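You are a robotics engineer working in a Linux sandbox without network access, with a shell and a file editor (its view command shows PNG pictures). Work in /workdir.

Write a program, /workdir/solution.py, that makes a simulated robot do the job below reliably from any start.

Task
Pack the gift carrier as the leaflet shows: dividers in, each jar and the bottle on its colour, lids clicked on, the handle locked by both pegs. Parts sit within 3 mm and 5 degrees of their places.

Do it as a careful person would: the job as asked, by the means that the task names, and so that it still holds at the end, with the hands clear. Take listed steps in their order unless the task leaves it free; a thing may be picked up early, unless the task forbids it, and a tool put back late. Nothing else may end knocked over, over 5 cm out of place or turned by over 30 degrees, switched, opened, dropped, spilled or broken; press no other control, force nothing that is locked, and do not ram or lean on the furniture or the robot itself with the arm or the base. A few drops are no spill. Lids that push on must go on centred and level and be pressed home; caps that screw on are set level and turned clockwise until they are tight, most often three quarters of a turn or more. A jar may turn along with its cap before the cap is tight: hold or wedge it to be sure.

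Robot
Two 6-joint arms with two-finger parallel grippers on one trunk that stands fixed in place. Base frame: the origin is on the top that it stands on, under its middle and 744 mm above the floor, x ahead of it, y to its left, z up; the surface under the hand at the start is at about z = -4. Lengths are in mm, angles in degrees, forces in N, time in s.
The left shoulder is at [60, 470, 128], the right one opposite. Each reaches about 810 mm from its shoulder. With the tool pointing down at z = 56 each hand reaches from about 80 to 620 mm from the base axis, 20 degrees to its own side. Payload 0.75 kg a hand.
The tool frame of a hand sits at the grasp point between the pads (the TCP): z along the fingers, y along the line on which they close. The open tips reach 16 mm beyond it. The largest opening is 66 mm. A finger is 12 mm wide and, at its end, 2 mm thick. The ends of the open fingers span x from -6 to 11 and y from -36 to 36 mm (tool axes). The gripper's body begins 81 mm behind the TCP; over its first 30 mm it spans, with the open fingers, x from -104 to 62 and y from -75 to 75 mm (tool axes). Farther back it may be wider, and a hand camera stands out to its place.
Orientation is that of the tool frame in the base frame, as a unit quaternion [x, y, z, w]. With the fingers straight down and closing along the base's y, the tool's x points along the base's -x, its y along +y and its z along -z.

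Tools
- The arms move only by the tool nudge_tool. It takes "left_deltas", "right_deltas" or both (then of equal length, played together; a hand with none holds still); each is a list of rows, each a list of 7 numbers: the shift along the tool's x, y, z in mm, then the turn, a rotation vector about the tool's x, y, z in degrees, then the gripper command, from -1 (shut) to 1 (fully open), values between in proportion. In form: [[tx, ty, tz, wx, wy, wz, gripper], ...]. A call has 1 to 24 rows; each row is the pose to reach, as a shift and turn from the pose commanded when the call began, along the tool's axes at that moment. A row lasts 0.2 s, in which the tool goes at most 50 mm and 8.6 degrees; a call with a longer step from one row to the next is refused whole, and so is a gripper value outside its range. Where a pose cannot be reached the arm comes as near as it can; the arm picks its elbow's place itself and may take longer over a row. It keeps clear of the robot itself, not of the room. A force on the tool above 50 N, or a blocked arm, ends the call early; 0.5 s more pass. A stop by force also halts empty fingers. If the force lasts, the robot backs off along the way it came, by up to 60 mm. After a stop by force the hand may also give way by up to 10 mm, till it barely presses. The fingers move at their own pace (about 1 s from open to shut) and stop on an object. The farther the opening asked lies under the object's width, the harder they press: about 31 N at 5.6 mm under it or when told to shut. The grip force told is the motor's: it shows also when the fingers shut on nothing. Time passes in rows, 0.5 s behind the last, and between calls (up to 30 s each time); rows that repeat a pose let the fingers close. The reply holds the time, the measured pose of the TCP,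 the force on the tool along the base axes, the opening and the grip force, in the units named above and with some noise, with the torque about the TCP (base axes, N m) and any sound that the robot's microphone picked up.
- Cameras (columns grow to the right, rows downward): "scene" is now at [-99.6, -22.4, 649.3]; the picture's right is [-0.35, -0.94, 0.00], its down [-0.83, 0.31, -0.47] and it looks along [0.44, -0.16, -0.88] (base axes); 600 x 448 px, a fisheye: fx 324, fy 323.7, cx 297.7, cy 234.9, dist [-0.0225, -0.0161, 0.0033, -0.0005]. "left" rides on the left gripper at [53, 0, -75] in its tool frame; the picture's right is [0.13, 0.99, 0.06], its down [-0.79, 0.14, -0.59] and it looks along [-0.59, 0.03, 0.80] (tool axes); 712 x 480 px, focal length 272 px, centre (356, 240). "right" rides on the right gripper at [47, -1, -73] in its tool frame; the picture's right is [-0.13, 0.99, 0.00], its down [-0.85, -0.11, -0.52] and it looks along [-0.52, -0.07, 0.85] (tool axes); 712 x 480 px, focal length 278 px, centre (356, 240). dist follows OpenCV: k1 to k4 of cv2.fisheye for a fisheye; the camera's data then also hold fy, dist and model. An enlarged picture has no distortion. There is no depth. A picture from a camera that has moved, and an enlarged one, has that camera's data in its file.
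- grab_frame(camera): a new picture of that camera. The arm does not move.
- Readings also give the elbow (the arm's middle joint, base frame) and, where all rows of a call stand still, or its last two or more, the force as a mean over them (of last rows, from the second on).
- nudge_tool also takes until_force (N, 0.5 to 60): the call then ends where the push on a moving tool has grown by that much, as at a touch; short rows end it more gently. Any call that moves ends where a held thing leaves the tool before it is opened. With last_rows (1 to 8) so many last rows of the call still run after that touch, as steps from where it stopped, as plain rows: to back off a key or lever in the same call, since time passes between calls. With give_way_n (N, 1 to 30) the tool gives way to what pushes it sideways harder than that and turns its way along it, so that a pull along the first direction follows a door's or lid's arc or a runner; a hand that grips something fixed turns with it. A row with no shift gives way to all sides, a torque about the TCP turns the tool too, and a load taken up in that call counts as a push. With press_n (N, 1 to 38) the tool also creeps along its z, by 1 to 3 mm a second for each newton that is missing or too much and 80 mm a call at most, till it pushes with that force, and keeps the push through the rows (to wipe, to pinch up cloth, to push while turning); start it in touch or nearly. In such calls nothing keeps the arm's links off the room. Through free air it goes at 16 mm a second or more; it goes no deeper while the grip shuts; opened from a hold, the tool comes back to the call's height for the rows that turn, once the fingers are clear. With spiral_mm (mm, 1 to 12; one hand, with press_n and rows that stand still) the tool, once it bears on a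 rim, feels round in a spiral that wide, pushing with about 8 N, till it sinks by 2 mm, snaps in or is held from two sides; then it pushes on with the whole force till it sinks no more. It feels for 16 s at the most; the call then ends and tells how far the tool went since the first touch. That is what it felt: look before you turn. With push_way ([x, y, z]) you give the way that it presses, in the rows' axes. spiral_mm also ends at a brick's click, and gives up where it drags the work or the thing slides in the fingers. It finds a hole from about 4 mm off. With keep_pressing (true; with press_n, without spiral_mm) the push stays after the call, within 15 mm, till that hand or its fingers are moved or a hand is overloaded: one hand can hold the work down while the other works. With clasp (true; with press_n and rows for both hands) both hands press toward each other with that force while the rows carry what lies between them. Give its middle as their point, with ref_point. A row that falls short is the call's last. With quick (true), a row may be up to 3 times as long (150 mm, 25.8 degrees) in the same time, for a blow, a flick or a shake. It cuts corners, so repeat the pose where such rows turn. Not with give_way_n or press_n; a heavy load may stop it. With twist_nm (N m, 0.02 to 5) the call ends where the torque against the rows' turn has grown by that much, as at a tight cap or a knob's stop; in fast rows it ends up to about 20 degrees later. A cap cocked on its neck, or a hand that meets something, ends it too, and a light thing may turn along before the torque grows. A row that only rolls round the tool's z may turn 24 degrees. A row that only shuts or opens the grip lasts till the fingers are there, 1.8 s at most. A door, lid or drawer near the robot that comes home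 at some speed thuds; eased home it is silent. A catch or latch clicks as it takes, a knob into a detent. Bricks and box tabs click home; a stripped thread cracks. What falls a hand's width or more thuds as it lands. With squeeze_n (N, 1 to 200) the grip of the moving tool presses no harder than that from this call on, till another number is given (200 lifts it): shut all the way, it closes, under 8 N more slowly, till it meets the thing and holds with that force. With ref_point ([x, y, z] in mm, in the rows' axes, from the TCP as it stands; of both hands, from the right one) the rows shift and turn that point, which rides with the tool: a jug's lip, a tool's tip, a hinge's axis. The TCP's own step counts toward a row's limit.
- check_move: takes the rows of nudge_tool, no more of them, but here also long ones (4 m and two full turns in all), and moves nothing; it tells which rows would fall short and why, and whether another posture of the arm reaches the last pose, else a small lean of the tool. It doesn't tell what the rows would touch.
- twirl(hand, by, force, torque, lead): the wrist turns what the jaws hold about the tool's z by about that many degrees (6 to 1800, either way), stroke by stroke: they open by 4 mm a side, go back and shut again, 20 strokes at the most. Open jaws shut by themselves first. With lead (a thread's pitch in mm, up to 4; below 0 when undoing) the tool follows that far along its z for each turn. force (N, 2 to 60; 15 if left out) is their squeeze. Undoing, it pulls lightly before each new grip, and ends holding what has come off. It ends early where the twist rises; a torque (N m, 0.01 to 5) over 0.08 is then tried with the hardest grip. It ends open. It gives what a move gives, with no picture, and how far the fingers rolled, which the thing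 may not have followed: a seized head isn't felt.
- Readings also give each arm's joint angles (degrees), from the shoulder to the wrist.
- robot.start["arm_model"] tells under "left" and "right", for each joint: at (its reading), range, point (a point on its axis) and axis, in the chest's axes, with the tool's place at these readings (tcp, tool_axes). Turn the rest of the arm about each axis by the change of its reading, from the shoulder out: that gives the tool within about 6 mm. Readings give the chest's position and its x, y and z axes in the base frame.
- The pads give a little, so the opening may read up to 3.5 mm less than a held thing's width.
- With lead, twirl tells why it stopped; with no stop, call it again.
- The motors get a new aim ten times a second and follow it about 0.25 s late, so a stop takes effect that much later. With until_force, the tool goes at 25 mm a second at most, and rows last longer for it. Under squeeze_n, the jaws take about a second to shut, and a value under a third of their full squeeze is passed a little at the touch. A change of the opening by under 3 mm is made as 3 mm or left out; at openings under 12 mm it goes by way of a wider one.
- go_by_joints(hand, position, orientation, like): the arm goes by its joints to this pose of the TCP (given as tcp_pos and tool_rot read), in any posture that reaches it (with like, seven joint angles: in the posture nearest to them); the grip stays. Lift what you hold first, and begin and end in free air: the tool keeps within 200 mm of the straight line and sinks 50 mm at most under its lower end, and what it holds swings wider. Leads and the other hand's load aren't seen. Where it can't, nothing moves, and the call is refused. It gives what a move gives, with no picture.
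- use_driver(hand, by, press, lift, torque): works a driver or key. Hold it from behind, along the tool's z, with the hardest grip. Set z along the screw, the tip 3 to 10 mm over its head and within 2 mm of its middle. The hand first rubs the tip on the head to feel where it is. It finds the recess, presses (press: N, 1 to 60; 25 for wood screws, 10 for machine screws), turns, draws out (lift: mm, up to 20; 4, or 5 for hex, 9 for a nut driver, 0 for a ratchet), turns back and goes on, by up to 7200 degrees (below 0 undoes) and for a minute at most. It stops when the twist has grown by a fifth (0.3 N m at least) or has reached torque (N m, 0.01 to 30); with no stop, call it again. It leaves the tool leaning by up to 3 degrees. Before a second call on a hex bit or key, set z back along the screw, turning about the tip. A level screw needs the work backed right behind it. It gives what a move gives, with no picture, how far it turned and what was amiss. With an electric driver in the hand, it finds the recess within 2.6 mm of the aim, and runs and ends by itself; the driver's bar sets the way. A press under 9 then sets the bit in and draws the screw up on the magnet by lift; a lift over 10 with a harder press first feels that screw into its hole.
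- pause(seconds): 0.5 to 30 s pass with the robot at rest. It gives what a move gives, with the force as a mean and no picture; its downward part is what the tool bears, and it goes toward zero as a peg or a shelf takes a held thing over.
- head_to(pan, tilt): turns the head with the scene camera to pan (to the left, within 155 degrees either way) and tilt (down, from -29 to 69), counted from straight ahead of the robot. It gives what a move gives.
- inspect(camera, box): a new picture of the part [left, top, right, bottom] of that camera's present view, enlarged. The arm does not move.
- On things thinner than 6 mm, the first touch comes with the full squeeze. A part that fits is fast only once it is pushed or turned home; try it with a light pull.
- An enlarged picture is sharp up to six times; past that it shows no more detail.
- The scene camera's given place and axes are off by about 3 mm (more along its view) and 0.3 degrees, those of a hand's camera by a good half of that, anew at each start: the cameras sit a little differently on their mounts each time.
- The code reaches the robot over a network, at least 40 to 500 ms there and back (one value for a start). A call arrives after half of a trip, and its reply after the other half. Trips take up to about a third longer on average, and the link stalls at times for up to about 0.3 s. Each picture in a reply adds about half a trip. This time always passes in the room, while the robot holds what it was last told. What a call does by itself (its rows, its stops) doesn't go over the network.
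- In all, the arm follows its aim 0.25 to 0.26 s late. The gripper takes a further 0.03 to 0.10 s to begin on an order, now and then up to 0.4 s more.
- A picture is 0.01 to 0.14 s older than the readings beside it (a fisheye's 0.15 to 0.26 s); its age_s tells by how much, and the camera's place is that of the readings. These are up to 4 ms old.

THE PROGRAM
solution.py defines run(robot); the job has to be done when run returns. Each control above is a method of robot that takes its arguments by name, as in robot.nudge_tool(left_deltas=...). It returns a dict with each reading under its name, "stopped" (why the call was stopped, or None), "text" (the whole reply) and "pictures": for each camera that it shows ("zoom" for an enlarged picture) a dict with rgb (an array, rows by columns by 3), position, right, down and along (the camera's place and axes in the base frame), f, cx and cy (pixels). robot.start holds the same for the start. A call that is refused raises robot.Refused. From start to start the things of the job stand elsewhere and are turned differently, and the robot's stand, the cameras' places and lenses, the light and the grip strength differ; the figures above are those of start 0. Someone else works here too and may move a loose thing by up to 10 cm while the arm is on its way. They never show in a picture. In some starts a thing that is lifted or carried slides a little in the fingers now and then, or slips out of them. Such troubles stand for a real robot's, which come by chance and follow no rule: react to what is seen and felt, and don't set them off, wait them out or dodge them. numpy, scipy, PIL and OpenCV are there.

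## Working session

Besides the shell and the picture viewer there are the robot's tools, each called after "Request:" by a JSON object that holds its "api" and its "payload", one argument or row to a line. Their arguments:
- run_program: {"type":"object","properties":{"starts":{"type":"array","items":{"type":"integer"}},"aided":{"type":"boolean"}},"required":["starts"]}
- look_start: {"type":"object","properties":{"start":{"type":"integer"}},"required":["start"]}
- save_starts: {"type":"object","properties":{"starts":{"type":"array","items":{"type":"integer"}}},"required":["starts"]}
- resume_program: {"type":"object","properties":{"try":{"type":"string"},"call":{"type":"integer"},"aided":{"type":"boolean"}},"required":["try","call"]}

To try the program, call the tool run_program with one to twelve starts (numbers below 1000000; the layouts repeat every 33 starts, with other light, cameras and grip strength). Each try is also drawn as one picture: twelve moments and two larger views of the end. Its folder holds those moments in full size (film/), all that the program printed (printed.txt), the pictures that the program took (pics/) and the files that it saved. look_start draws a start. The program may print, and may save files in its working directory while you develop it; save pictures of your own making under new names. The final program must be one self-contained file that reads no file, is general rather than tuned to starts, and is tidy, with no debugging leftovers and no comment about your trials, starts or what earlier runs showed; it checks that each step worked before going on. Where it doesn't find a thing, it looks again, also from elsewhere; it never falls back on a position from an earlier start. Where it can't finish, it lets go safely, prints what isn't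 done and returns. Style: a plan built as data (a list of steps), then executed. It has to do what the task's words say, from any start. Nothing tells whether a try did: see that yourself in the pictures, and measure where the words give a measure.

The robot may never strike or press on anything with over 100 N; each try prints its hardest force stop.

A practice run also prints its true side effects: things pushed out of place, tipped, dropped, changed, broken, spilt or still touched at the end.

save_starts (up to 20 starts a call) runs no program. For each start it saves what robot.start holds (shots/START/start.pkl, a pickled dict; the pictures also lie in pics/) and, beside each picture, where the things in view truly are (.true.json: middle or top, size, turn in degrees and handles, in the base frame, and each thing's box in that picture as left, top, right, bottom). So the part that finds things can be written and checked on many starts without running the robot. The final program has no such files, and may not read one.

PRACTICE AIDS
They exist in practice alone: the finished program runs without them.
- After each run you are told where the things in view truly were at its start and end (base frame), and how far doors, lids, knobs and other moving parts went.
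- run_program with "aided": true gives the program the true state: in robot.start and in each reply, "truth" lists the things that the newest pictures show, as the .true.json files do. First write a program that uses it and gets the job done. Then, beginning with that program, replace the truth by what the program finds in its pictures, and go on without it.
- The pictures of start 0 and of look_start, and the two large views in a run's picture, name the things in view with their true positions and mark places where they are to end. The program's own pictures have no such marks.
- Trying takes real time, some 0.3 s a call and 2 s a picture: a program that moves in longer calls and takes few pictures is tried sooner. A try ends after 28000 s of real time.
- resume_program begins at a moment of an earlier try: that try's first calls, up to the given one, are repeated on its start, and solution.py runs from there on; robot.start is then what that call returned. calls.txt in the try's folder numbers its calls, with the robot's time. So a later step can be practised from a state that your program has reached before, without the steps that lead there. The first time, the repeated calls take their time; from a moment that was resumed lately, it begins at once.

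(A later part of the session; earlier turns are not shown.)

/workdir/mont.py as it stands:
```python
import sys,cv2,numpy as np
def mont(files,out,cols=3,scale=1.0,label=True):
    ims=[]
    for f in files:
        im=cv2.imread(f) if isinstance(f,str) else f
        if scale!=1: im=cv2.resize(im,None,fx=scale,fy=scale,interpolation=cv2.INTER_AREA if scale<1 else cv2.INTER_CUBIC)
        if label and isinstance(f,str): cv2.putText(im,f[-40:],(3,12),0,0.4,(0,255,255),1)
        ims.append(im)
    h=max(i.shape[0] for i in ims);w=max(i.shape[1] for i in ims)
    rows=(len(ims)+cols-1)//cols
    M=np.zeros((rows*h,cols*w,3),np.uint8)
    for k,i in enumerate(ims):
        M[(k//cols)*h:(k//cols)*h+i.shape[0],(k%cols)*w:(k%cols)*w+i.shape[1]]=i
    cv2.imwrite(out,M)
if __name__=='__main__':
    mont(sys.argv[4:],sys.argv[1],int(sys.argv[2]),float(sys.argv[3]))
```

View /workdir/tmp/m.png

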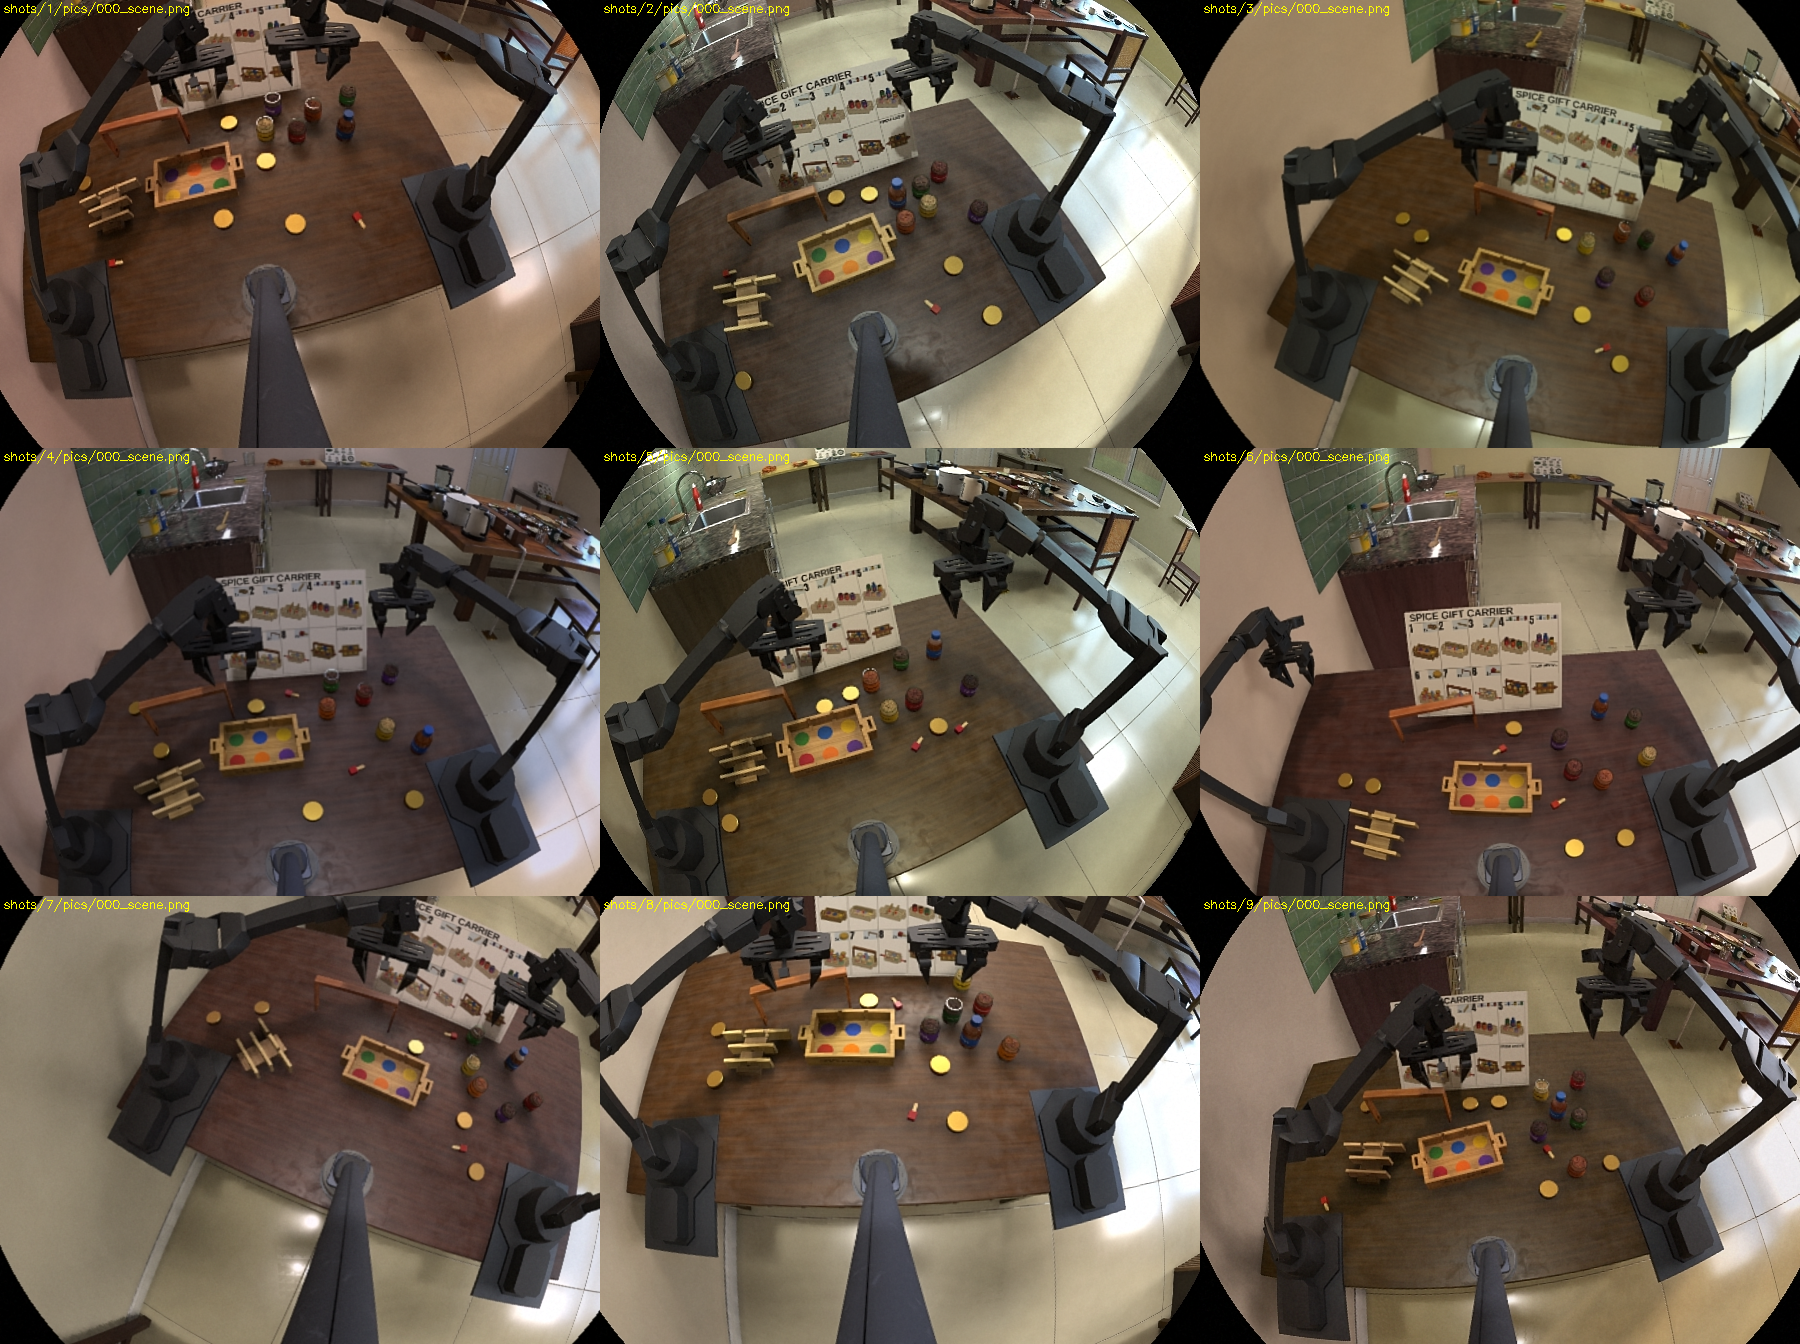

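```bash
cd /workdir; cat > stats.py <<'E'
import json,glob,pickle
for s in range(20):
    T={}
    for c in ['scene','left','right']:
        for t in json.load(open(f'shots/{s}/pics/000_{c}.true.json'))['things']:
            T[(t['name'],tuple(t['centre']))]=t
    d=pickle.load(open(f'shots/{s}/start.pkl','rb'))
    print('==',s,d['left_tcp_pos'],d['right_tcp_pos'],d['head pan, tilt'],d['pictures']['scene']['position'],d['pictures']['scene']['f'],d['pictures']['left']['f'],d['chest position'])
    for n in ['gift carrier','long divider','short divider','carrying handle','locking peg','jar lid','clove jar','fish sauce bottle']:
        print('  ',n,[([int(x) for x in t['centre']],[int(x) for x in t['size']],int(t['yaw']),t['tilt']) if n!='jar lid' else ([int(x) for x in t['centre']],t['tilt']) for k,t in T.items() if k[0]==n])
E
python3 stats.py
cat > solution.py <<'E'
import numpy as np
def run(robot):
    r=robot.go_by_joints(hand="left",position=[330,480,300],orientation=[0,1,0,0])
    print(r['text'])
    r=robot.go_by_joints(hand="right",position=[330,-520,300],orientation=[0,1,0,0])
    print(r['text'])
    r=robot.head_to(pan=0,tilt=60)
    print(r['text'], list(r['pictures']))
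    for box in [[0,0,600,448],[200,60,400,210],[240,190,360,280],[100,190,220,290],[160,120,300,220],[330,130,470,240]]:
        r=robot.inspect(camera="scene",box=box)
        print(r['text'],{k:(v if k!='rgb' else v.shape) for k,v in r['pictures']['zoom'].items()})
    r=robot.nudge_tool(left_deltas=[[0,0,10,0,0,0,1]])
    print(r['text'], list(r['pictures']))
    r=robot.check_move(left_deltas=[[0,0,10,0,0,0,1],[-900,0,10,0,0,0,1]])
    print(r)
    print([x for x in dir(robot)])
E
```

```text
== 0 [345.9, 68.5, 245.0] [316.1, -156.8, 271.7] [-20.3, 61.9] [-99.6 -22.4 649.3] 324.0 272.4 [-0.1, -0.1, 128.0]
   gift carrier [([211, -16, 17], [233, 127, 43], -93, 0)]
   long divider [([268, 279, 16], [177, 8, 33], 70, 0)]
   short divider [([231, 292, 16], [118, 8, 33], 71, 0), ([195, 306, 16], [118, 8, 33], -111, 0)]
   carrying handle [([378, 134, 57], [219, 23, 123], -98, 0)]
   locking peg [([133, 255, 4], [38, 16, 16], 108, 0), ([365, 312, 4], [38, 16, 16], 64, 0)]
   jar lid [([89, -142, 3], 0), ([233, -222, 3], 0), ([220, -282, 3], 0)]
   clove jar [([320, -195, 26], [43, 43, 61], -51, 0)]
   fish sauce bottle [([424, -223, 42], [43, 43, 92], -48, 0)]
== 1 [350.8, 38.1, 213.0] [307.3, -173.2, 245.3] [-16.2, 68.8] [-106.3  -15.6  642.2] 328.0 269.5 [-0.1, -0.1, 127.9]
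   gift carrier [([297, 101, 15], [233, 127, 43], 87, 0)]
   long divider [([331, 333, 14], [177, 8, 33], 92, 0)]
   short divider [([292, 331, 14], [118, 8, 33], 92, 0), ([253, 329, 14], [118, 8, 33], 92, 0)]
   carrying handle [([444, 208, 55], [219, 23, 123], -100, 0)]
   locking peg [([150, 329, 1], [38, 16, 16], 84, 0), ([96, -224, 1], [38, 16, 16], 13, 0)]
   jar lid [([180, 55, 1], 0), ([127, -90, 1], 0), ([397, 421, 1], 0)]
   clove jar [([444, -125, 23], [43, 43, 61], -151, 0)]
   fish sauce bottle [([321, -273, 39], [43, 43, 92], 168, 0)]
== 2 [346.0, 64.1, 216.5] [370.5, -290.9, 257.0] [-24.7, 61.3] [-100.5  -27.2  649.7] 294.2 253.6 [0.0, -0.2, 127.9]
   gift carrier [([204, -13, 20], [252, 138, 47], -90, 0)]
   long divider [([230, 261, 18], [191, 8, 36], 80, 0)]
   short divider [([188, 268, 18], [128, 8, 36], 80, 0), ([120, 284, 14], [128, 8, 36], 81, 0)]
   carrying handle [([349, 116, 63], [237, 25, 133], -95, 0)]
   locking peg [([8, -148, 5], [41, 17, 17], -156, 0), ([287, 309, 5], [41, 17, 17], 84, 0)]
   jar lid [([0, 343, 4], 0), ([75, -238, 4], 0), ([-74, -262, 4], 0)]
   clove jar [([171, -360, 29], [47, 47, 66], -109, 0)]
   fish sauce bottle [([297, -191, 46], [47, 47, 99], -114, 0)]
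== 3 [338.0, 98.0, 239.0] [289.8, -202.3, 315.7] [11.0, 53.1] [-87.4  14.1 660. ] 307.2 233.9 [0.1, -0.0, 128.0]
   gift carrier [([219, 52, 18], [220, 120, 41], -99, 0)]
   long divider [([219, 261, 17], [167, 7, 31], 71, 0)]
   short divider [([184, 273, 17], [112, 7, 31], 71, 0), ([149, 285, 17], [112, 7, 31], 71, 0)]
   carrying handle [([406, 67, 56], [207, 22, 117], -103, 0)]
   locking peg [([96, -189, 5], [36, 15, 15], -65, 0)]
   jar lid [([173, -135, 5], 0), ([315, 293, 5], 0), ([64, -233, 5], 0), ([391, -76, 5], 0)]
   clove jar [([270, -183, 26], [41, 41, 57], -109, 0)]
   fish sauce bottle [([365, -395, 41], [41, 41, 87], 129, 0)]
== 4 [346.2, 61.2, 214.7] [420.8, -327.0, 216.6] [-10.7, 48.1] [-82.7 -14.6 666.6] 306.6 229.5 [-0.0, -0.1, 127.8]
   gift carrier [([291, 27, 18], [238, 130, 44], -92, 0)]
   long divider [([236, 257, 17], [181, 8, 34], 108, 0)]
   short divider [([198, 245, 17], [121, 8, 34], 108, 0), ([160, 232, 17], [121, 8, 34], 108, 0)]
   carrying handle [([396, 200, 59], [224, 24, 126], -83, 0)]
   locking peg [([443, -76, 4], [38, 16, 16], 61, 0), ([192, -188, 4], [38, 16, 16], 102, 0)]
   jar lid [([112, -66, 3], 0), ([472, 386, 3], 0), ([83, -296, 3], 0)]
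   clove jar [([444, -361, 27], [44, 44, 62], -59, 0)]
   fish sauce bottle [([212, -359, 43], [44, 44, 94], -12, 0)]
== 5 [346.7, 63.1, 212.1] [303.2, -287.8, 321.3] [-17.0, 50.1] [-86.4 -22.6 664.1] 298.1 262.7 [0.0, -0.2, 128.2]
   gift carrier [([271, 44, 15], [248, 136, 46], -87, 0)]
   long divider [([311, 274, 14], [188, 8, 35], 93, 0)]
   short divider [([269, 272, 14], [126, 8, 35], 93, 0), ([228, 270, 14], [126, 8, 35], 93, 0)]
   carrying handle [([377, 231, 58], [233, 25, 131], -92, 0)]
   locking peg [([208, -170, 0], [40, 17, 17], 130, 0), ([216, -294, 0], [40, 17, 17], 111, 0)]
   jar lid [([111, 326, 0], 0), ([237, -236, 0], 0), ([186, 381, 0], 0)]
   clove jar [([319, -358, 24], [46, 46, 65], 88, 0)]
   fish sauce bottle [([476, -316, 41], [46, 46, 98], -32, 0)]
== 6 [394.8, 470.9, 202.9] [305.9, -322.3, 324.5] [-6.0, 45.7] [-79.7  -8.5 670.1] 301.9 274.9 [-0.0, 0.2, 127.9]
   gift carrier [([183, 8, 15], [221, 121, 41], -97, 0)]
   long divider [([119, 263, 14], [168, 7, 32], 80, 0)]
   short divider [([82, 270, 14], [112, 7, 32], 80, 0), ([46, 277, 14], [112, 7, 32], 80, 0)]
   carrying handle [([365, 138, 53], [208, 22, 117], -81, 0)]
   locking peg [([292, -18, 2], [36, 15, 15], -63, 0), ([137, -139, 2], [36, 15, 15], 112, 0)]
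   jar lid [([24, -153, 2], 0), ([221, 384, 2], 0), ([23, -272, 2], 0)]
   clove jar [([294, -168, 24], [41, 41, 58], -101, 0)]
   fish sauce bottle [([371, -298, 38], [41, 41, 87], 175, 0)]
== 7 [344.5, 71.2, 208.7] [358.7, -211.7, 209.5] [22.4, 68.8] [-108.3   21.3  642.2] 308.7 257.8 [-0.1, -0.1, 127.9]
   gift carrier [([261, -2, 11], [220, 120, 41], -93, 0)]
   long divider [([233, 274, 10], [167, 7, 31], 54, 0)]
   short divider [([203, 296, 10], [111, 7, 31], 54, 0), ([173, 317, 10], [111, 7, 31], 54, 0)]
   carrying handle [([397, 128, 49], [207, 22, 116], -88, 0)]
   locking peg [([154, -222, -2], [36, 15, 15], -78, 0), ([453, -136, -2], [36, 15, 15], -80, 0)]
   jar lid [([258, 476, -2], 0), ([224, -219, -2], 0), ([114, -278, -2], 0)]
   clove jar [([279, -320, 19], [41, 41, 57], -20, 0)]
   fish sauce bottle [([445, -329, 34], [41, 41, 87], -74, 0)]
== 8 [324.6, 136.3, 218.7] [317.9, -150.8, 218.5] [-4.6, 68.8] [-104.2   -4.6  642.2] 323.9 239.9 [-0.0, 0.1, 128.0]
   gift carrier [([326, 40, 20], [244, 133, 45], -96, 0)]
   long divider [([365, 280, 19], [185, 8, 35], 83, 0)]
   short divider [([325, 285, 19], [124, 8, 35], 83, 0), ([284, 290, 19], [124, 8, 35], 83, 0)]
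   carrying handle [([432, 155, 62], [229, 25, 129], -83, 0)]
   locking peg [([135, -82, 6], [39, 16, 16], 154, 0), ([433, -74, 6], [39, 16, 16], -156, 0)]
   jar lid [([258, 384, 6], 0), ([241, -155, 6], 0), ([104, -171, 6], 0)]
   clove jar [([325, -141, 30], [45, 45, 63], -160, 0)]
   fish sauce bottle [([306, -237, 46], [45, 45, 96], 7, 0)]
== 9 [351.4, 30.6, 212.7] [300.4, -291.2, 338.1] [-11.7, 54.3] [-88.7 -14.8 658.5] 291.8 239.3 [0.2, -0.0, 128.0]
   gift carrier [([273, 31, 16], [238, 130, 44], -85, 0)]
   long divider [([339, 266, 15], [181, 8, 34], 79, 0)]
   short divider [([300, 274, 15], [121, 8, 34], 79, 0), ([261, 281, 15], [121, 8, 34], 79, 0)]
   carrying handle [([424, 153, 57], [224, 24, 126], -100, 0)]
   locking peg [([195, 415, 2], [38, 16, 16], 21, 0), ([240, -195, 2], [38, 16, 16], 17, 0)]
   jar lid [([142, -165, 1], 0), ([502, 304, 1], 0), ([172, -345, 1], 0)]
   clove jar [([295, -179, 25], [44, 44, 62], 9, 0)]
   fish sauce bottle [([353, -251, 41], [44, 44, 94], 22, 0)]
== 10 [287.7, 13.6, 208.9] [330.9, -310.3, 305.0] [-4.7, 43.6] [-77.8  -6.7 673. ] 308.9 253.6 [-0.1, -0.1, 127.9]
   gift carrier [([271, 23, 12], [233, 127, 43], -94, 0)]
   long divider [([330, 243, 11], [177, 8, 33], 114, 0)]
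   short divider [([294, 227, 11], [118, 8, 33], 114, 0), ([258, 211, 11], [118, 8, 33], 114, 0)]
   carrying handle [([417, 158, 52], [219, 23, 123], -95, 0)]
   locking peg [([241, 404, -2], [38, 16, 16], 159, 0), ([151, -248, -2], [38, 16, 16], -121, 0)]
   jar lid [([115, -108, -2], 0), ([204, 457, -2], 0), ([188, -466, -2], 0)]
   clove jar [([310, -327, 21], [43, 43, 61], 112, 0)]
   fish sauce bottle [([458, -255, 36], [43, 43, 92], -63, 0)]
== 11 [329.9, 122.1, 209.3] [318.3, -152.7, 243.7] [1.9, 68.8] [-104.1    1.8  642.1] 324.3 231.5 [0.1, 0.2, 128.1]
   gift carrier [([286, 71, 11], [224, 122, 41], -104, 0)]
   long divider [([374, 271, 10], [170, 8, 32], 73, 0)]
   short divider [([338, 282, 10], [113, 8, 32], 73, 0), ([302, 293, 10], [113, 8, 32], 73, 0)]
   carrying handle [([440, 203, 49], [210, 23, 118], -104, 0)]
   locking peg [([200, 297, -2], [36, 15, 15], -30, 0), ([361, 387, -2], [36, 15, 15], -135, 0)]
   jar lid [([178, -102, -3], 0), ([145, -176, -3], 0), ([65, -214, -3], 0)]
   clove jar [([320, -217, 19], [41, 41, 58], -68, 0)]
   fish sauce bottle [([410, -147, 34], [41, 41, 88], 71, 0)]
== 12 [287.2, -5.8, 219.8] [347.6, -370.6, 250.3] [14.4, 46.0] [-82.   20.  669.5] 305.8 284.3 [0.0, -0.1, 128.0]
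   gift carrier [([304, -9, 23], [256, 140, 47], -89, 0)]
   long divider [([182, 182, 22], [194, 9, 37], 69, 0)]
   short divider [([141, 198, 22], [130, 9, 37], 69, 0), ([101, 213, 22], [130, 9, 37], 69, 0)]
   carrying handle [([481, 159, 67], [241, 26, 136], -101, 0)]
   locking peg [([323, 200, 8], [41, 17, 17], -137, 0), ([147, -325, 8], [41, 17, 17], 169, 0)]
   jar lid [([136, -188, 8], 0), ([190, -266, 8], 0), ([206, 438, 8], 0)]
   clove jar [([324, -186, 33], [47, 47, 67], -5, 0)]
   fish sauce bottle [([308, -308, 50], [47, 47, 101], -46, 0)]
== 13 [328.0, 129.1, 217.3] [312.5, -163.0, 218.1] [-5.7, 68.8] [-104.4   -5.5  642.2] 297.0 226.9 [-0.2, -0.0, 128.1]
   gift carrier [([264, 17, 19], [236, 129, 44], 96, 0)]
   long divider [([342, 277, 18], [179, 8, 34], 75, 0)]
   short divider [([304, 287, 18], [120, 8, 34], 75, 0), ([265, 297, 18], [120, 8, 34], 75, 0)]
   carrying handle [([384, 208, 59], [222, 24, 125], -101, 0)]
   locking peg [([284, 416, 5], [38, 16, 16], 148, 0), ([163, 389, 5], [38, 16, 16], -3, 0)]
   jar lid [([94, -36, 4], 0), ([209, -211, 4], 0), ([199, -287, 4], 0)]
   clove jar [([484, -167, 27], [44, 44, 62], 39, 0)]
   fish sauce bottle [([355, -408, 43], [44, 44, 93], -146, 0)]
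== 14 [323.4, 140.0, 213.2] [395.1, -469.8, 208.0] [-16.7, 68.8] [-106.4  -16.   642.2] 313.3 231.9 [-0.2, 0.0, 128.1]
   gift carrier [([268, 5, 15], [223, 122, 41], -97, 0)]
   long divider [([306, 219, 14], [169, 8, 32], 84, 0)]
   short divider [([268, 223, 14], [113, 8, 32], 84, 0), ([231, 227, 14], [113, 8, 32], 84, 0)]
   carrying handle [([396, 133, 54], [210, 23, 118], -107, 0)]
   locking peg [([100, 295, 2], [36, 15, 15], 138, 0), ([322, 360, 2], [36, 15, 15], 112, 0)]
   jar lid [([101, -107, 2], 0), ([189, -285, 2], 0), ([88, -286, 2], 0)]
   clove jar [([382, -147, 24], [41, 41, 58], -30, 0)]
   fish sauce bottle [([168, -378, 39], [41, 41, 88], 145, 0)]
== 15 [341.2, 84.6, 217.2] [305.6, -176.3, 272.2] [-5.9, 68.8] [-104.4   -5.8  642.1] 311.4 285.8 [-0.2, 0.1, 128.0]
   gift carrier [([282, 18, 19], [238, 130, 44], -97, 0)]
   long divider [([369, 253, 18], [180, 8, 34], 93, 0)]
   short divider [([329, 251, 18], [121, 8, 34], 93, 0), ([289, 250, 18], [121, 8, 34], 93, 0)]
   carrying handle [([458, 212, 60], [223, 24, 126], -98, 0)]
   locking peg [([106, 251, 5], [38, 16, 16], -178, 0), ([319, 365, 5], [38, 16, 16], 134, 0)]
   jar lid [([115, -95, 5], 0), ([129, -216, 5], 0), ([211, -288, 5], 0)]
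   clove jar [([250, -443, 28], [44, 44, 62], -88, 0)]
   fish sauce bottle [([352, -171, 44], [44, 44, 94], 85, 0)]
== 16 [306.3, 176.3, 255.2] [330.4, -123.3, 212.0] [-12.3, 62.6] [-97.9 -13.6 648.6] 313.4 264.1 [-0.0, 0.0, 128.1]
   gift carrier [([285, 85, 14], [238, 130, 44], -93, 0)]
   long divider [([350, 310, 13], [181, 8, 34], 97, 0)]
   short divider [([310, 305, 13], [121, 8, 34], 97, 0), ([270, 300, 13], [121, 8, 34], 97, 0)]
   carrying handle [([416, 249, 55], [224, 24, 126], -91, 0)]
   locking peg [([406, 95, 0], [39, 16, 16], 58, 0), ([381, 461, 0], [39, 16, 16], -165, 0)]
   jar lid [([118, 3, 0], 0), ([101, -130, 0], 0), ([65, -231, 0], 0)]
   clove jar [([264, -212, 23], [44, 44, 62], 115, 0)]
   fish sauce bottle [([432, -124, 39], [44, 44, 94], -156, 0)]
== 17 [345.5, 67.2, 211.0] [341.6, -240.2, 263.2] [1.0, 54.0] [-86.9   1.2 658.9] 304.6 253.4 [-0.0, 0.2, 128.1]
   gift carrier [([256, -20, 14], [254, 139, 47], -87, 0)]
   long divider [([222, 212, 13], [192, 9, 36], 72, 0)]
   short divider [([182, 225, 13], [128, 9, 36], 72, 0), ([141, 238, 13], [128, 9, 36], 72, 0)]
   carrying handle [([400, 191, 58], [238, 26, 134], -109, 0)]
   locking peg [([120, 351, -1], [41, 17, 17], -67, 0), ([297, 369, -1], [41, 17, 17], 116, 0)]
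   jar lid [([108, -2, -1], 0), ([208, -245, -1], 0), ([78, -335, -1], 0)]
   clove jar [([281, -263, 23], [47, 47, 66], -80, 0)]
   fish sauce bottle [([432, -257, 41], [47, 47, 100], 165, 0)]
== 18 [395.0, 469.4, 235.6] [345.7, -486.4, 241.4] [-14.1, 68.8] [-105.7  -13.7  642.2] 293.9 279.4 [0.3, 0.3, 128.2]
   gift carrier [([263, -65, 20], [240, 131, 44], -97, 0)]
   long divider [([322, 154, 19], [182, 8, 34], 104, 0)]
   short divider [([283, 144, 19], [122, 8, 34], 104, 0), ([244, 135, 19], [122, 8, 34], 104, 0)]
   carrying handle [([439, 105, 61], [226, 24, 127], -106, 0)]
   locking peg [([283, 279, 6], [39, 16, 16], 77, 0), ([108, -120, 6], [39, 16, 16], -79, 0)]
   jar lid [([394, 318, 6], 0), ([98, -238, 6], 0), ([183, -399, 6], 0)]
   clove jar [([418, -252, 29], [44, 44, 63], 97, 0)]
   fish sauce bottle [([329, -458, 45], [44, 44, 95], 116, 0)]
== 19 [394.7, 469.6, 202.7] [327.1, -499.4, 338.9] [-6.7, 57.6] [-91.1  -8.2 654.4] 295.7 275.5 [0.0, -0.0, 127.9]
   gift carrier [([205, -24, 17], [253, 138, 47], 83, 0)]
   long divider [([199, 261, 16], [192, 8, 36], 142, 0)]
   short divider [([173, 228, 16], [128, 8, 36], 142, 0), ([146, 195, 16], [128, 8, 36], 142, 0)]
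   carrying handle [([322, 203, 60], [238, 25, 134], -82, 0)]
   locking peg [([46, 314, 2], [41, 17, 17], 22, 0), ([110, -309, 2], [41, 17, 17], -177, 0)]
   jar lid [([72, -204, 2], 0), ([148, -254, 2], 0), ([365, 378, 2], 0)]
   clove jar [([289, -275, 26], [47, 47, 66], 110, 0)]
   fish sauce bottle [([341, -156, 43], [47, 47, 100], -38, 0)]
```

Request:
{"api": "run_program", "payload": {
  "starts": [0],
  "aided": true
}}

```text
start 0: the program ran to its end; ended at 7 s after 11 calls; force stops 0; side effects: none; picture: runs/002_start0/film.png
truly, at the start (base frame, mm): gift carrier middle [211.0, -16.0, 17.0], turned -93.0 degrees; long divider middle [268.0, 279.0, 16.0], turned 70.0 degrees; short divider middle [231.0, 292.0, 16.0], turned 71.0 degrees; short divider middle [195.0, 306.0, 16.0], turned -111.0 degrees; star anise jar middle [299.0, -139.0, 26.0], turned -97.0 degrees; cinnamon jar middle [398.0, -411.0, 26.0], turned -76.0 degrees; clove jar middle [320.0, -195.0, 26.0], turned -51.0 degrees; cardamom jar middle [336.0, -359.0, 26.0], turned -23.0 degrees; coriander jar middle [343.0, -289.0, 26.0], turned -42.0 degrees; fish sauce bottle middle [424.0, -223.0, 42.0], turned -48.0 degrees; carrying handle middle [378.0, 134.0, 57.0], turned -98.0 degrees; locking peg middle [133.0, 255.0, 4.0], turned 108.0 degrees; locking peg middle [365.0, 312.0, 4.0], turned 64.0 degrees; jar lid middle [89.0, -142.0, 3.0], turned -64.0 degrees; jar lid middle [233.0, -222.0, 3.0], turned 32.0 degrees; jar lid middle [220.0, -282.0, 3.0], turned 111.0 degrees
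truly, at the end (base frame, mm): gift carrier middle [211.0, -16.0, 17.0], turned -93.0 degrees; long divider middle [268.0, 279.0, 16.0], turned 70.0 degrees; short divider middle [231.0, 292.0, 16.0], turned 71.0 degrees; short divider middle [195.0, 306.0, 16.0], turned -111.0 degrees; star anise jar middle [299.0, -139.0, 26.0], turned -97.0 degrees; cinnamon jar middle [398.0, -411.0, 26.0], turned -76.0 degrees; clove jar middle [320.0, -195.0, 26.0], turned -51.0 degrees; cardamom jar middle [336.0, -359.0, 26.0], turned -23.0 degrees; coriander jar middle [343.0, -289.0, 26.0], turned -42.0 degrees; fish sauce bottle middle [424.0, -223.0, 42.0], turned -48.0 degrees; carrying handle middle [378.0, 134.0, 57.0], turned -98.0 degrees; locking peg middle [133.0, 255.0, 4.0], turned 108.0 degrees; locking peg middle [365.0, 312.0, 4.0], turned 64.0 degrees; jar lid middle [89.0, -142.0, 3.0], turned -64.0 degrees; jar lid middle [233.0, -222.0, 3.0], turned 32.0 degrees; jar lid middle [220.0, -282.0, 3.0], turned 111.0 degrees
.0], 'yaw': 70.0, 'tilt': 0, 'foot_top_z': [0.0, 33.0]}, {'name': 'short divider', 'centre': [231.0, 292.0, 16.0], 'size': [118.0, 8.0, 33.0], 'yaw': 71.0, 'tilt': 0, 'foot_top_z': [0.0, 33.0]}, {'name': 'short divider', 'centre': [195.0, 306.0, 16.0], 'size': [118.0, 8.0, 33.0], 'yaw': -111.0, 'tilt': 0, 'foot_top_z': [0.0, 33.0]}, {'name': 'star anise jar', 'centre': [299.0, -139.0, 26.0], 'size': [43.0, 43.0, 61.0], 'yaw': -97.0, 'tilt': 0, 'foot_top_z': [-4.0, 57.0]}, {'name': 'cinnamon jar', 'centre': [398.0, -411.0, 26.0], 'size': [43.0, 43.0, 61.0], 'yaw': -76.0, 'tilt': 0, 'foot_top_z': [-4.0, 57.0]}, {'name': 'clove jar', 'centre': [320.0, -195.0, 26.0], 'size': [43.0, 43.0, 61.0], 'yaw': -51.0, 'tilt': 0, 'foot_top_z': [-4.0, 57.0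]}, {'name': 'cardamom jar', 'centre': [336.0, -359.0, 26.0], 'size': [43.0, 43.0, 61.0], 'yaw': -23.0, 'tilt': 0, 'foot_top_z': [-4.0, 57.0]}, {'name': 'coriander jar', 'centre': [343.0, -289.0, 26.0], 'size': [43.0, 43.0, 61.0], 'yaw': -42.0, 'tilt': 0, 'foot_top_z': [-4.0, 57.0]}, {'name': 'fish sauce bottle', 'centre': [424.0, -223.0, 42.0], 'size': [43.0, 43.0, 92.0], 'yaw': -48.0, 'tilt': 0, 'foot_top_z': [-4.0, 88.0]}, {'name': 'carrying handle', 'centre': [378.0, 134.0, 57.0], 'size': [219.0, 23.0, 123.0], 'yaw': -98.0, 'tilt': 0, 'foot_top_z': [-4.0, 119.0]}, {'name': 'locking peg', 'centre': [133.0, 255.0, 4.0], 'size': [38.0, 16.0, 16.0], 'yaw': 108.0, 'tilt': 0, 'foot_top_z': [-4.0, 11.0]}, {'name': 'locking peg', 'centre': [365.0, 312.0, 4.0], 'size': [38.0, 16.0, 16.0], 'yaw': 64.0, 'tilt': 0, 'foot_top_z': [-4.0, 11.0]}, {'name': 'jar lid', 'centre': [89.0, -142.0, 3.0], 'size': [44.0, 44.0, 15.0], 'yaw': -64.0, 'tilt': 0, 'foot_top_z': [-4.0, 11.0]}, {'name': 'jar lid', 'centre': [233.0, -222.0, 3.0], 'size': [44.0, 44.0, 15.0], 'yaw': 32.0, 'tilt': 0, 'foot_top_z': [-4.0, 11.0]}, {'name': 'jar lid', 'centre': [220.0, -282.0, 3.0], 'size': [44.0, 44.0, 15.0], 'yaw': 111.0, 'tilt': 0, 'foot_top_z': [-4.0, 11.0]}], 'pictures': {}}
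['Refused', '__class__', '__copy__', '__deepcopy__', '__delattr__', '__dict__', '__dir__', '__doc__', '__eq__', '__firstlineno__', '__format__', '__ge__', '__getattr__', '__getattribute__', '__getstate__', '__gt__', '__hash__', '__init__', '__init_subclass__', '__le__', '__lt__', '__module__', '__ne__', '__new__', '__reduce__', '__reduce_ex__', '__repr__', '__setattr__', '__sizeof__', '__static_attributes__', '__str__', '__subclasshook__', '__weakref__', '_answer', '_n', 'start']
```

```bash
cd /workdir; ls -R runs | head -60; cut -c1-600 runs/002_start0/printed.txt | head -150; cat runs/002_start0/calls.txt
```

```text
runs:
002_start0

runs/002_start0:
calls.txt
film
film.png
pics
printed.txt
solution.py

runs/002_start0/film:
00_0s.png
01_0s.png
02_0s.png
03_5s.png
04_5s.png
05_5s.png
06_5s.png
07_5s.png
08_5s.png
09_7s.png
10_7s.png
11_7s.png

runs/002_start0/pics:
000_left.json
000_left.png
000_right.json
000_right.png
000_scene.json
000_scene.png
005_zoom.json
005_zoom.png
006_zoom.json
006_zoom.png
007_zoom.json
007_zoom.png
008_zoom.json
008_zoom.png
009_zoom.json
009_zoom.png
010_zoom.json
010_zoom.png
t: 1.9
left_tcp_pos: [332.4, 479.1, 295.7]
left_tool_rot: [0.001, 1.0, 0.002, -0.009]
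left_force: [4.2, -0.1, 3.8]
left_moment: [-0.06, 0.17, 0.01]
left_finger_gap: 65.9
left_grip_force: 0.1
left_joint angles: [-1.8, -14.4, 0.0, 92.5, -0.2, 103.0, -2.0]
left_elbow: [42.9, 469.1, 433.0]
right_tcp_pos: [316.1, -156.7, 271.7]
right_tool_rot: [-0.002, 1.0, -0.006, -0.004]
right_force: [-1.2, -1.0, -0.9]
right_moment: [0.07, 0.01, 0.03]
right_finger_gap: 65.9
right_grip_force: 0.1
right_joint angles: [50.7, 10.6, 0.0, 68.0, 0.0, 102.3, 50.5]
right_elbow: [132.2, -381.8, 412.0]
chest position: [-0.1, -0.1, 128.0]
chest axes: [[1.0, 0.0001, 0.0], [-0.0001, 1.0, 0.0], [0.0, 0.0, 1.0]]
head pan, tilt: [-20.3, 61.9]
t: 3.9
left_tcp_pos: [332.2, 479.1, 295.3]
left_tool_rot: [0.001, 1.0, 0.002, -0.01]
left_force: [4.7, 0.2, 4.0]
left_moment: [-0.03, 0.17, -0.04]
left_finger_gap: 65.9
left_grip_force: 0.1
left_joint angles: [-1.8, -14.5, 0.0, 92.7, -0.2, 103.0, -2.0]
left_elbow: [42.9, 469.1, 433.0]
right_tcp_pos: [334.0, -519.5, 295.4]
right_tool_rot: [0.001, 1.0, 0.001, -0.008]
right_force: [4.4, -1.0, 1.6]
right_moment: [0.02, -0.15, -0.01]
right_finger_gap: 65.9
right_grip_force: 0.1
right_joint angles: [-10.2, -13.4, 0.0, 91.6, -0.1, 102.8, -10.2]
right_elbow: [49.0, -468.0, 434.0]
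chest position: [-0.1, -0.1, 128.0]
chest axes: [[1.0, 0.0, 0.0], [0.0, 1.0, 0.0], [0.0, 0.0, 1.0]]
head pan, tilt: [-20.3, 61.9]
t: 5.2
left_tcp_pos: [332.2, 479.1, 295.3]
left_tool_rot: [0.001, 1.0, 0.002, -0.01]
left_force: [4.1, -0.8, 3.6]
left_moment: [-0.01, 0.11, 0.01]
left_finger_gap: 65.9
left_grip_force: 0.0
left_joint angles: [-1.8, -14.5, 0.0, 92.7, -0.2, 103.0, -2.0]
left_elbow: [42.9, 469.1, 433.0]
right_tcp_pos: [333.1, -519.3, 295.1]
right_tool_rot: [0.0, 1.0, 0.001, -0.009]
right_force: [4.4, -0.4, 2.6]
right_moment: [0.0, -0.05, -0.02]
right_finger_gap: 65.9
right_grip_force: 0.0
right_joint angles: [-10.2, -13.6, 0.0, 91.9, -0.1, 102.8, -10.2]
right_elbow: [47.9, -468.1, 434.0]
chest position: [-0.1, -0.1, 128.0]
chest axes: [[1.0, 0.0, 0.0], [0.0, 1.0, 0.0], [0.0, 0.0, 1.0]]
head pan, tilt: [0.0, 59.9] []
0.43 times; it has an f, cx and cy of its own {'position': array([-93.3,   0. , 651.6]), 'right': array([ 7.e-04, -1.e+00,  0.e+00]), 'down': array([-8.655e-01, -6.000e-04, -5.009e-01]), 'along': array([ 5.009e-01,  4.000e-04, -8.655e-01]), 'f': 139.9, 'cx': 299.8, 'cy': 299.8, 'age_s': 0.229, 'rgb': (600, 600, 3)}
2.56 times; it has an f, cx and cy of its own {'position': array([-93.3,   0. , 651.6]), 'right': array([ 8.e-04, -1.e+00,  0.e+00]), 'down': array([-8.655e-01, -6.000e-04, -5.009e-01]), 'along': array([ 5.009e-01,  4.000e-04, -8.655e-01]), 'f': 830.5, 'cx': 292.2, 'cy': 595.0, 'age_s': 0.225, 'rgb': (600, 600, 3)}
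4.91 times; it has an f, cx and cy of its own {'position': array([-93.3,   0. , 651.6]), 'right': array([ 8.e-04, -1.e+00,  0.e+00]), 'down': array([-8.655e-01, -7.000e-04, -5.009e-01]), 'along': array([ 5.009e-01,  4.000e-04, -8.655e-01]), 'f': 1589.3, 'cx': 288.1, 'cy': 299.4, 'age_s': 0.222, 'rgb': (600, 600, 3)}
3.91 times; it has an f, cx and cy of its own {'position': array([-93.3,   0. , 651.6]), 'right': array([ 8.e-04, -1.e+00,  0.e+00]), 'down': array([-8.655e-01, -7.000e-04, -5.009e-01]), 'along': array([ 5.009e-01,  4.000e-04, -8.655e-01]), 'f': 1266.9, 'cx': 910.0, 'cy': 275.8, 'age_s': 0.218, 'rgb': (600, 600, 3)}
3.80 times; it has an f, cx and cy of its own {'position': array([-93.3,   0. , 651.6]), 'right': array([ 8.e-04, -1.e+00,  0.e+00]), 'down': array([-8.655e-01, -7.000e-04, -5.009e-01]), 'along': array([ 5.009e-01,  4.000e-04, -8.655e-01]), 'f': 1232.1, 'cx': 590.4, 'cy': 574.8, 'age_s': 0.215, 'rgb': (600, 600, 3)}
3.55 times; it has an f, cx and cy of its own {'position': array([-93.3,   0. , 651.6]), 'right': array([ 8.e-04, -1.e+00,  0.e+00]), 'down': array([-8.655e-01, -7.000e-04, -5.009e-01]), 'along': array([ 5.009e-01,  4.000e-04, -8.655e-01]), 'f': 1148.8, 'cx': -115.2, 'cy': 507.7, 'age_s': 0.212, 'rgb': (600, 600, 3)}
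t: 6.7
left_tcp_pos: [331.7, 479.3, 285.7]
left_tool_rot: [0.002, 1.0, 0.002, -0.01]
left_force: [5.1, -0.9, 3.1]
left_moment: [0.01, 0.16, 0.03]
left_finger_gap: 65.9
left_grip_force: 0.1
left_joint angles: [-1.8, -14.9, 0.0, 94.8, -0.2, 101.2, -2.1]
left_elbow: [41.1, 469.0, 433.2]
right_tcp_pos: [333.1, -519.3, 295.1]
right_tool_rot: [0.0, 1.0, 0.001, -0.009]
right_force: [3.9, -0.7, 1.8]
right_moment: [0.01, -0.01, -0.02]
right_finger_gap: 65.9
right_grip_force: 0.1
right_joint angles: [-10.2, -13.6, 0.0, 91.9, -0.1, 102.8, -10.2]
right_elbow: [46.8, -468.0, 434.1]
left joints allow a turn about the tool's z of: [170.0, -170.0]
chest position: [-0.1, -0.1, 128.0]
chest axes: [[1.0, 0.0, 0.0], [0.0, 1.0, 0.0], [0.0, 0.0, 1.0]]
head pan, tilt: [0.0, 59.9] []
{'stopped': None, 'text': 'left hand would fall short: row 2 (row 2: joint 5 at its end (1 is at the shoulder); short by 676.0 mm and 0.0 degrees; no clear posture reaches the last pose from here)', 'left hand would fall short': 'row 2 (row 2: joint 5 at its end (1 is at the shoulder); short by 676.0 mm and 0.0 degrees; no clear posture reaches the last pose from here)', 'truth': [{'name': 'gift carrier', 'centre': [211.0, -16.0, 17.0], 'size': [233.0, 127.0, 43.0], 'yaw': -93.0, 'tilt': 0, 'foot_top_z': [-4.0, 39.0]}, {'name': 'long divider', 'centre': [268.0, 279.0, 16.0], 'size': [177.0, 8.
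['Refused', '__class__', '__copy__', '__deepcopy__', '__delattr__', '__dict__', '__dir__', '__doc__', '__eq__', '__firstlineno__', '__format__', '__ge__', '__getattr__', '__getattribute__', '__getstate__', '__gt__', '__hash__', '__init__', '__init_subclass__', '__le__', '__lt__', '__module__', '__ne__', '__new__', '__reduce__', '__reduce_ex__', '__repr__', '__setattr__', '__sizeof__', '__static_attributes__', '__str__', '__subclasshook__', '__weakref__', '_answer', '_n', 'start']
1 1.9 s go_by_joints
2 3.9 s go_by_joints
3 5.2 s head_to
4 5.2 s inspect
5 5.4 s inspect
6 5.5 s inspect
7 5.6 s inspect
8 5.8 s inspect
9 5.9 s inspect
10 6.7 s nudge_tool
11 6.8 s check_move
```

View /workdir/runs/002_start0/film.png

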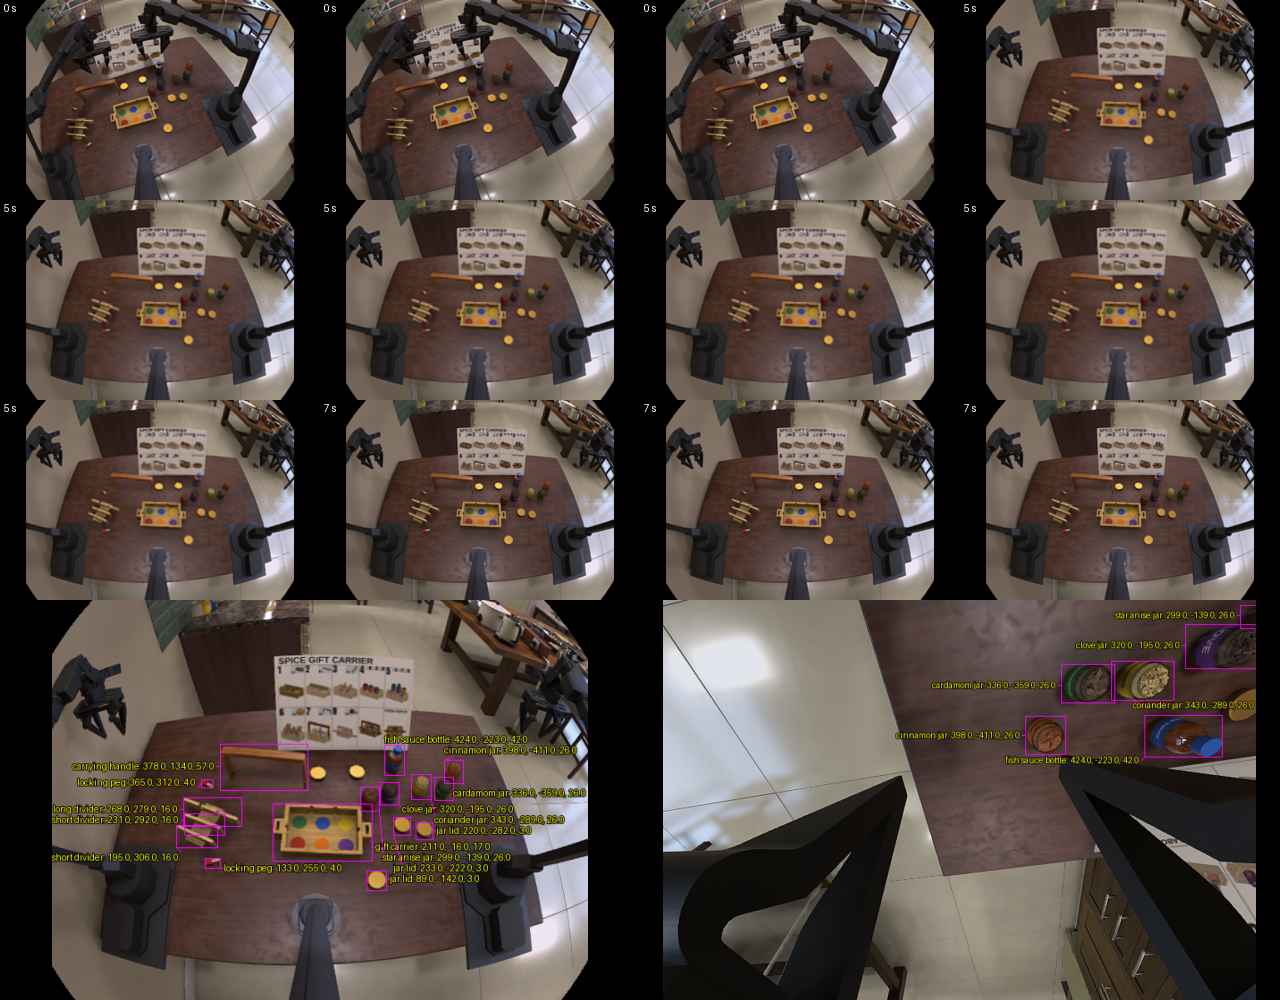

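```bash
cd /workdir; python3 mont.py tmp/m.png 3 1 runs/002_start0/pics/0{05,06,07,08,09,10}_zoom.png
```

```text
(no output)
```

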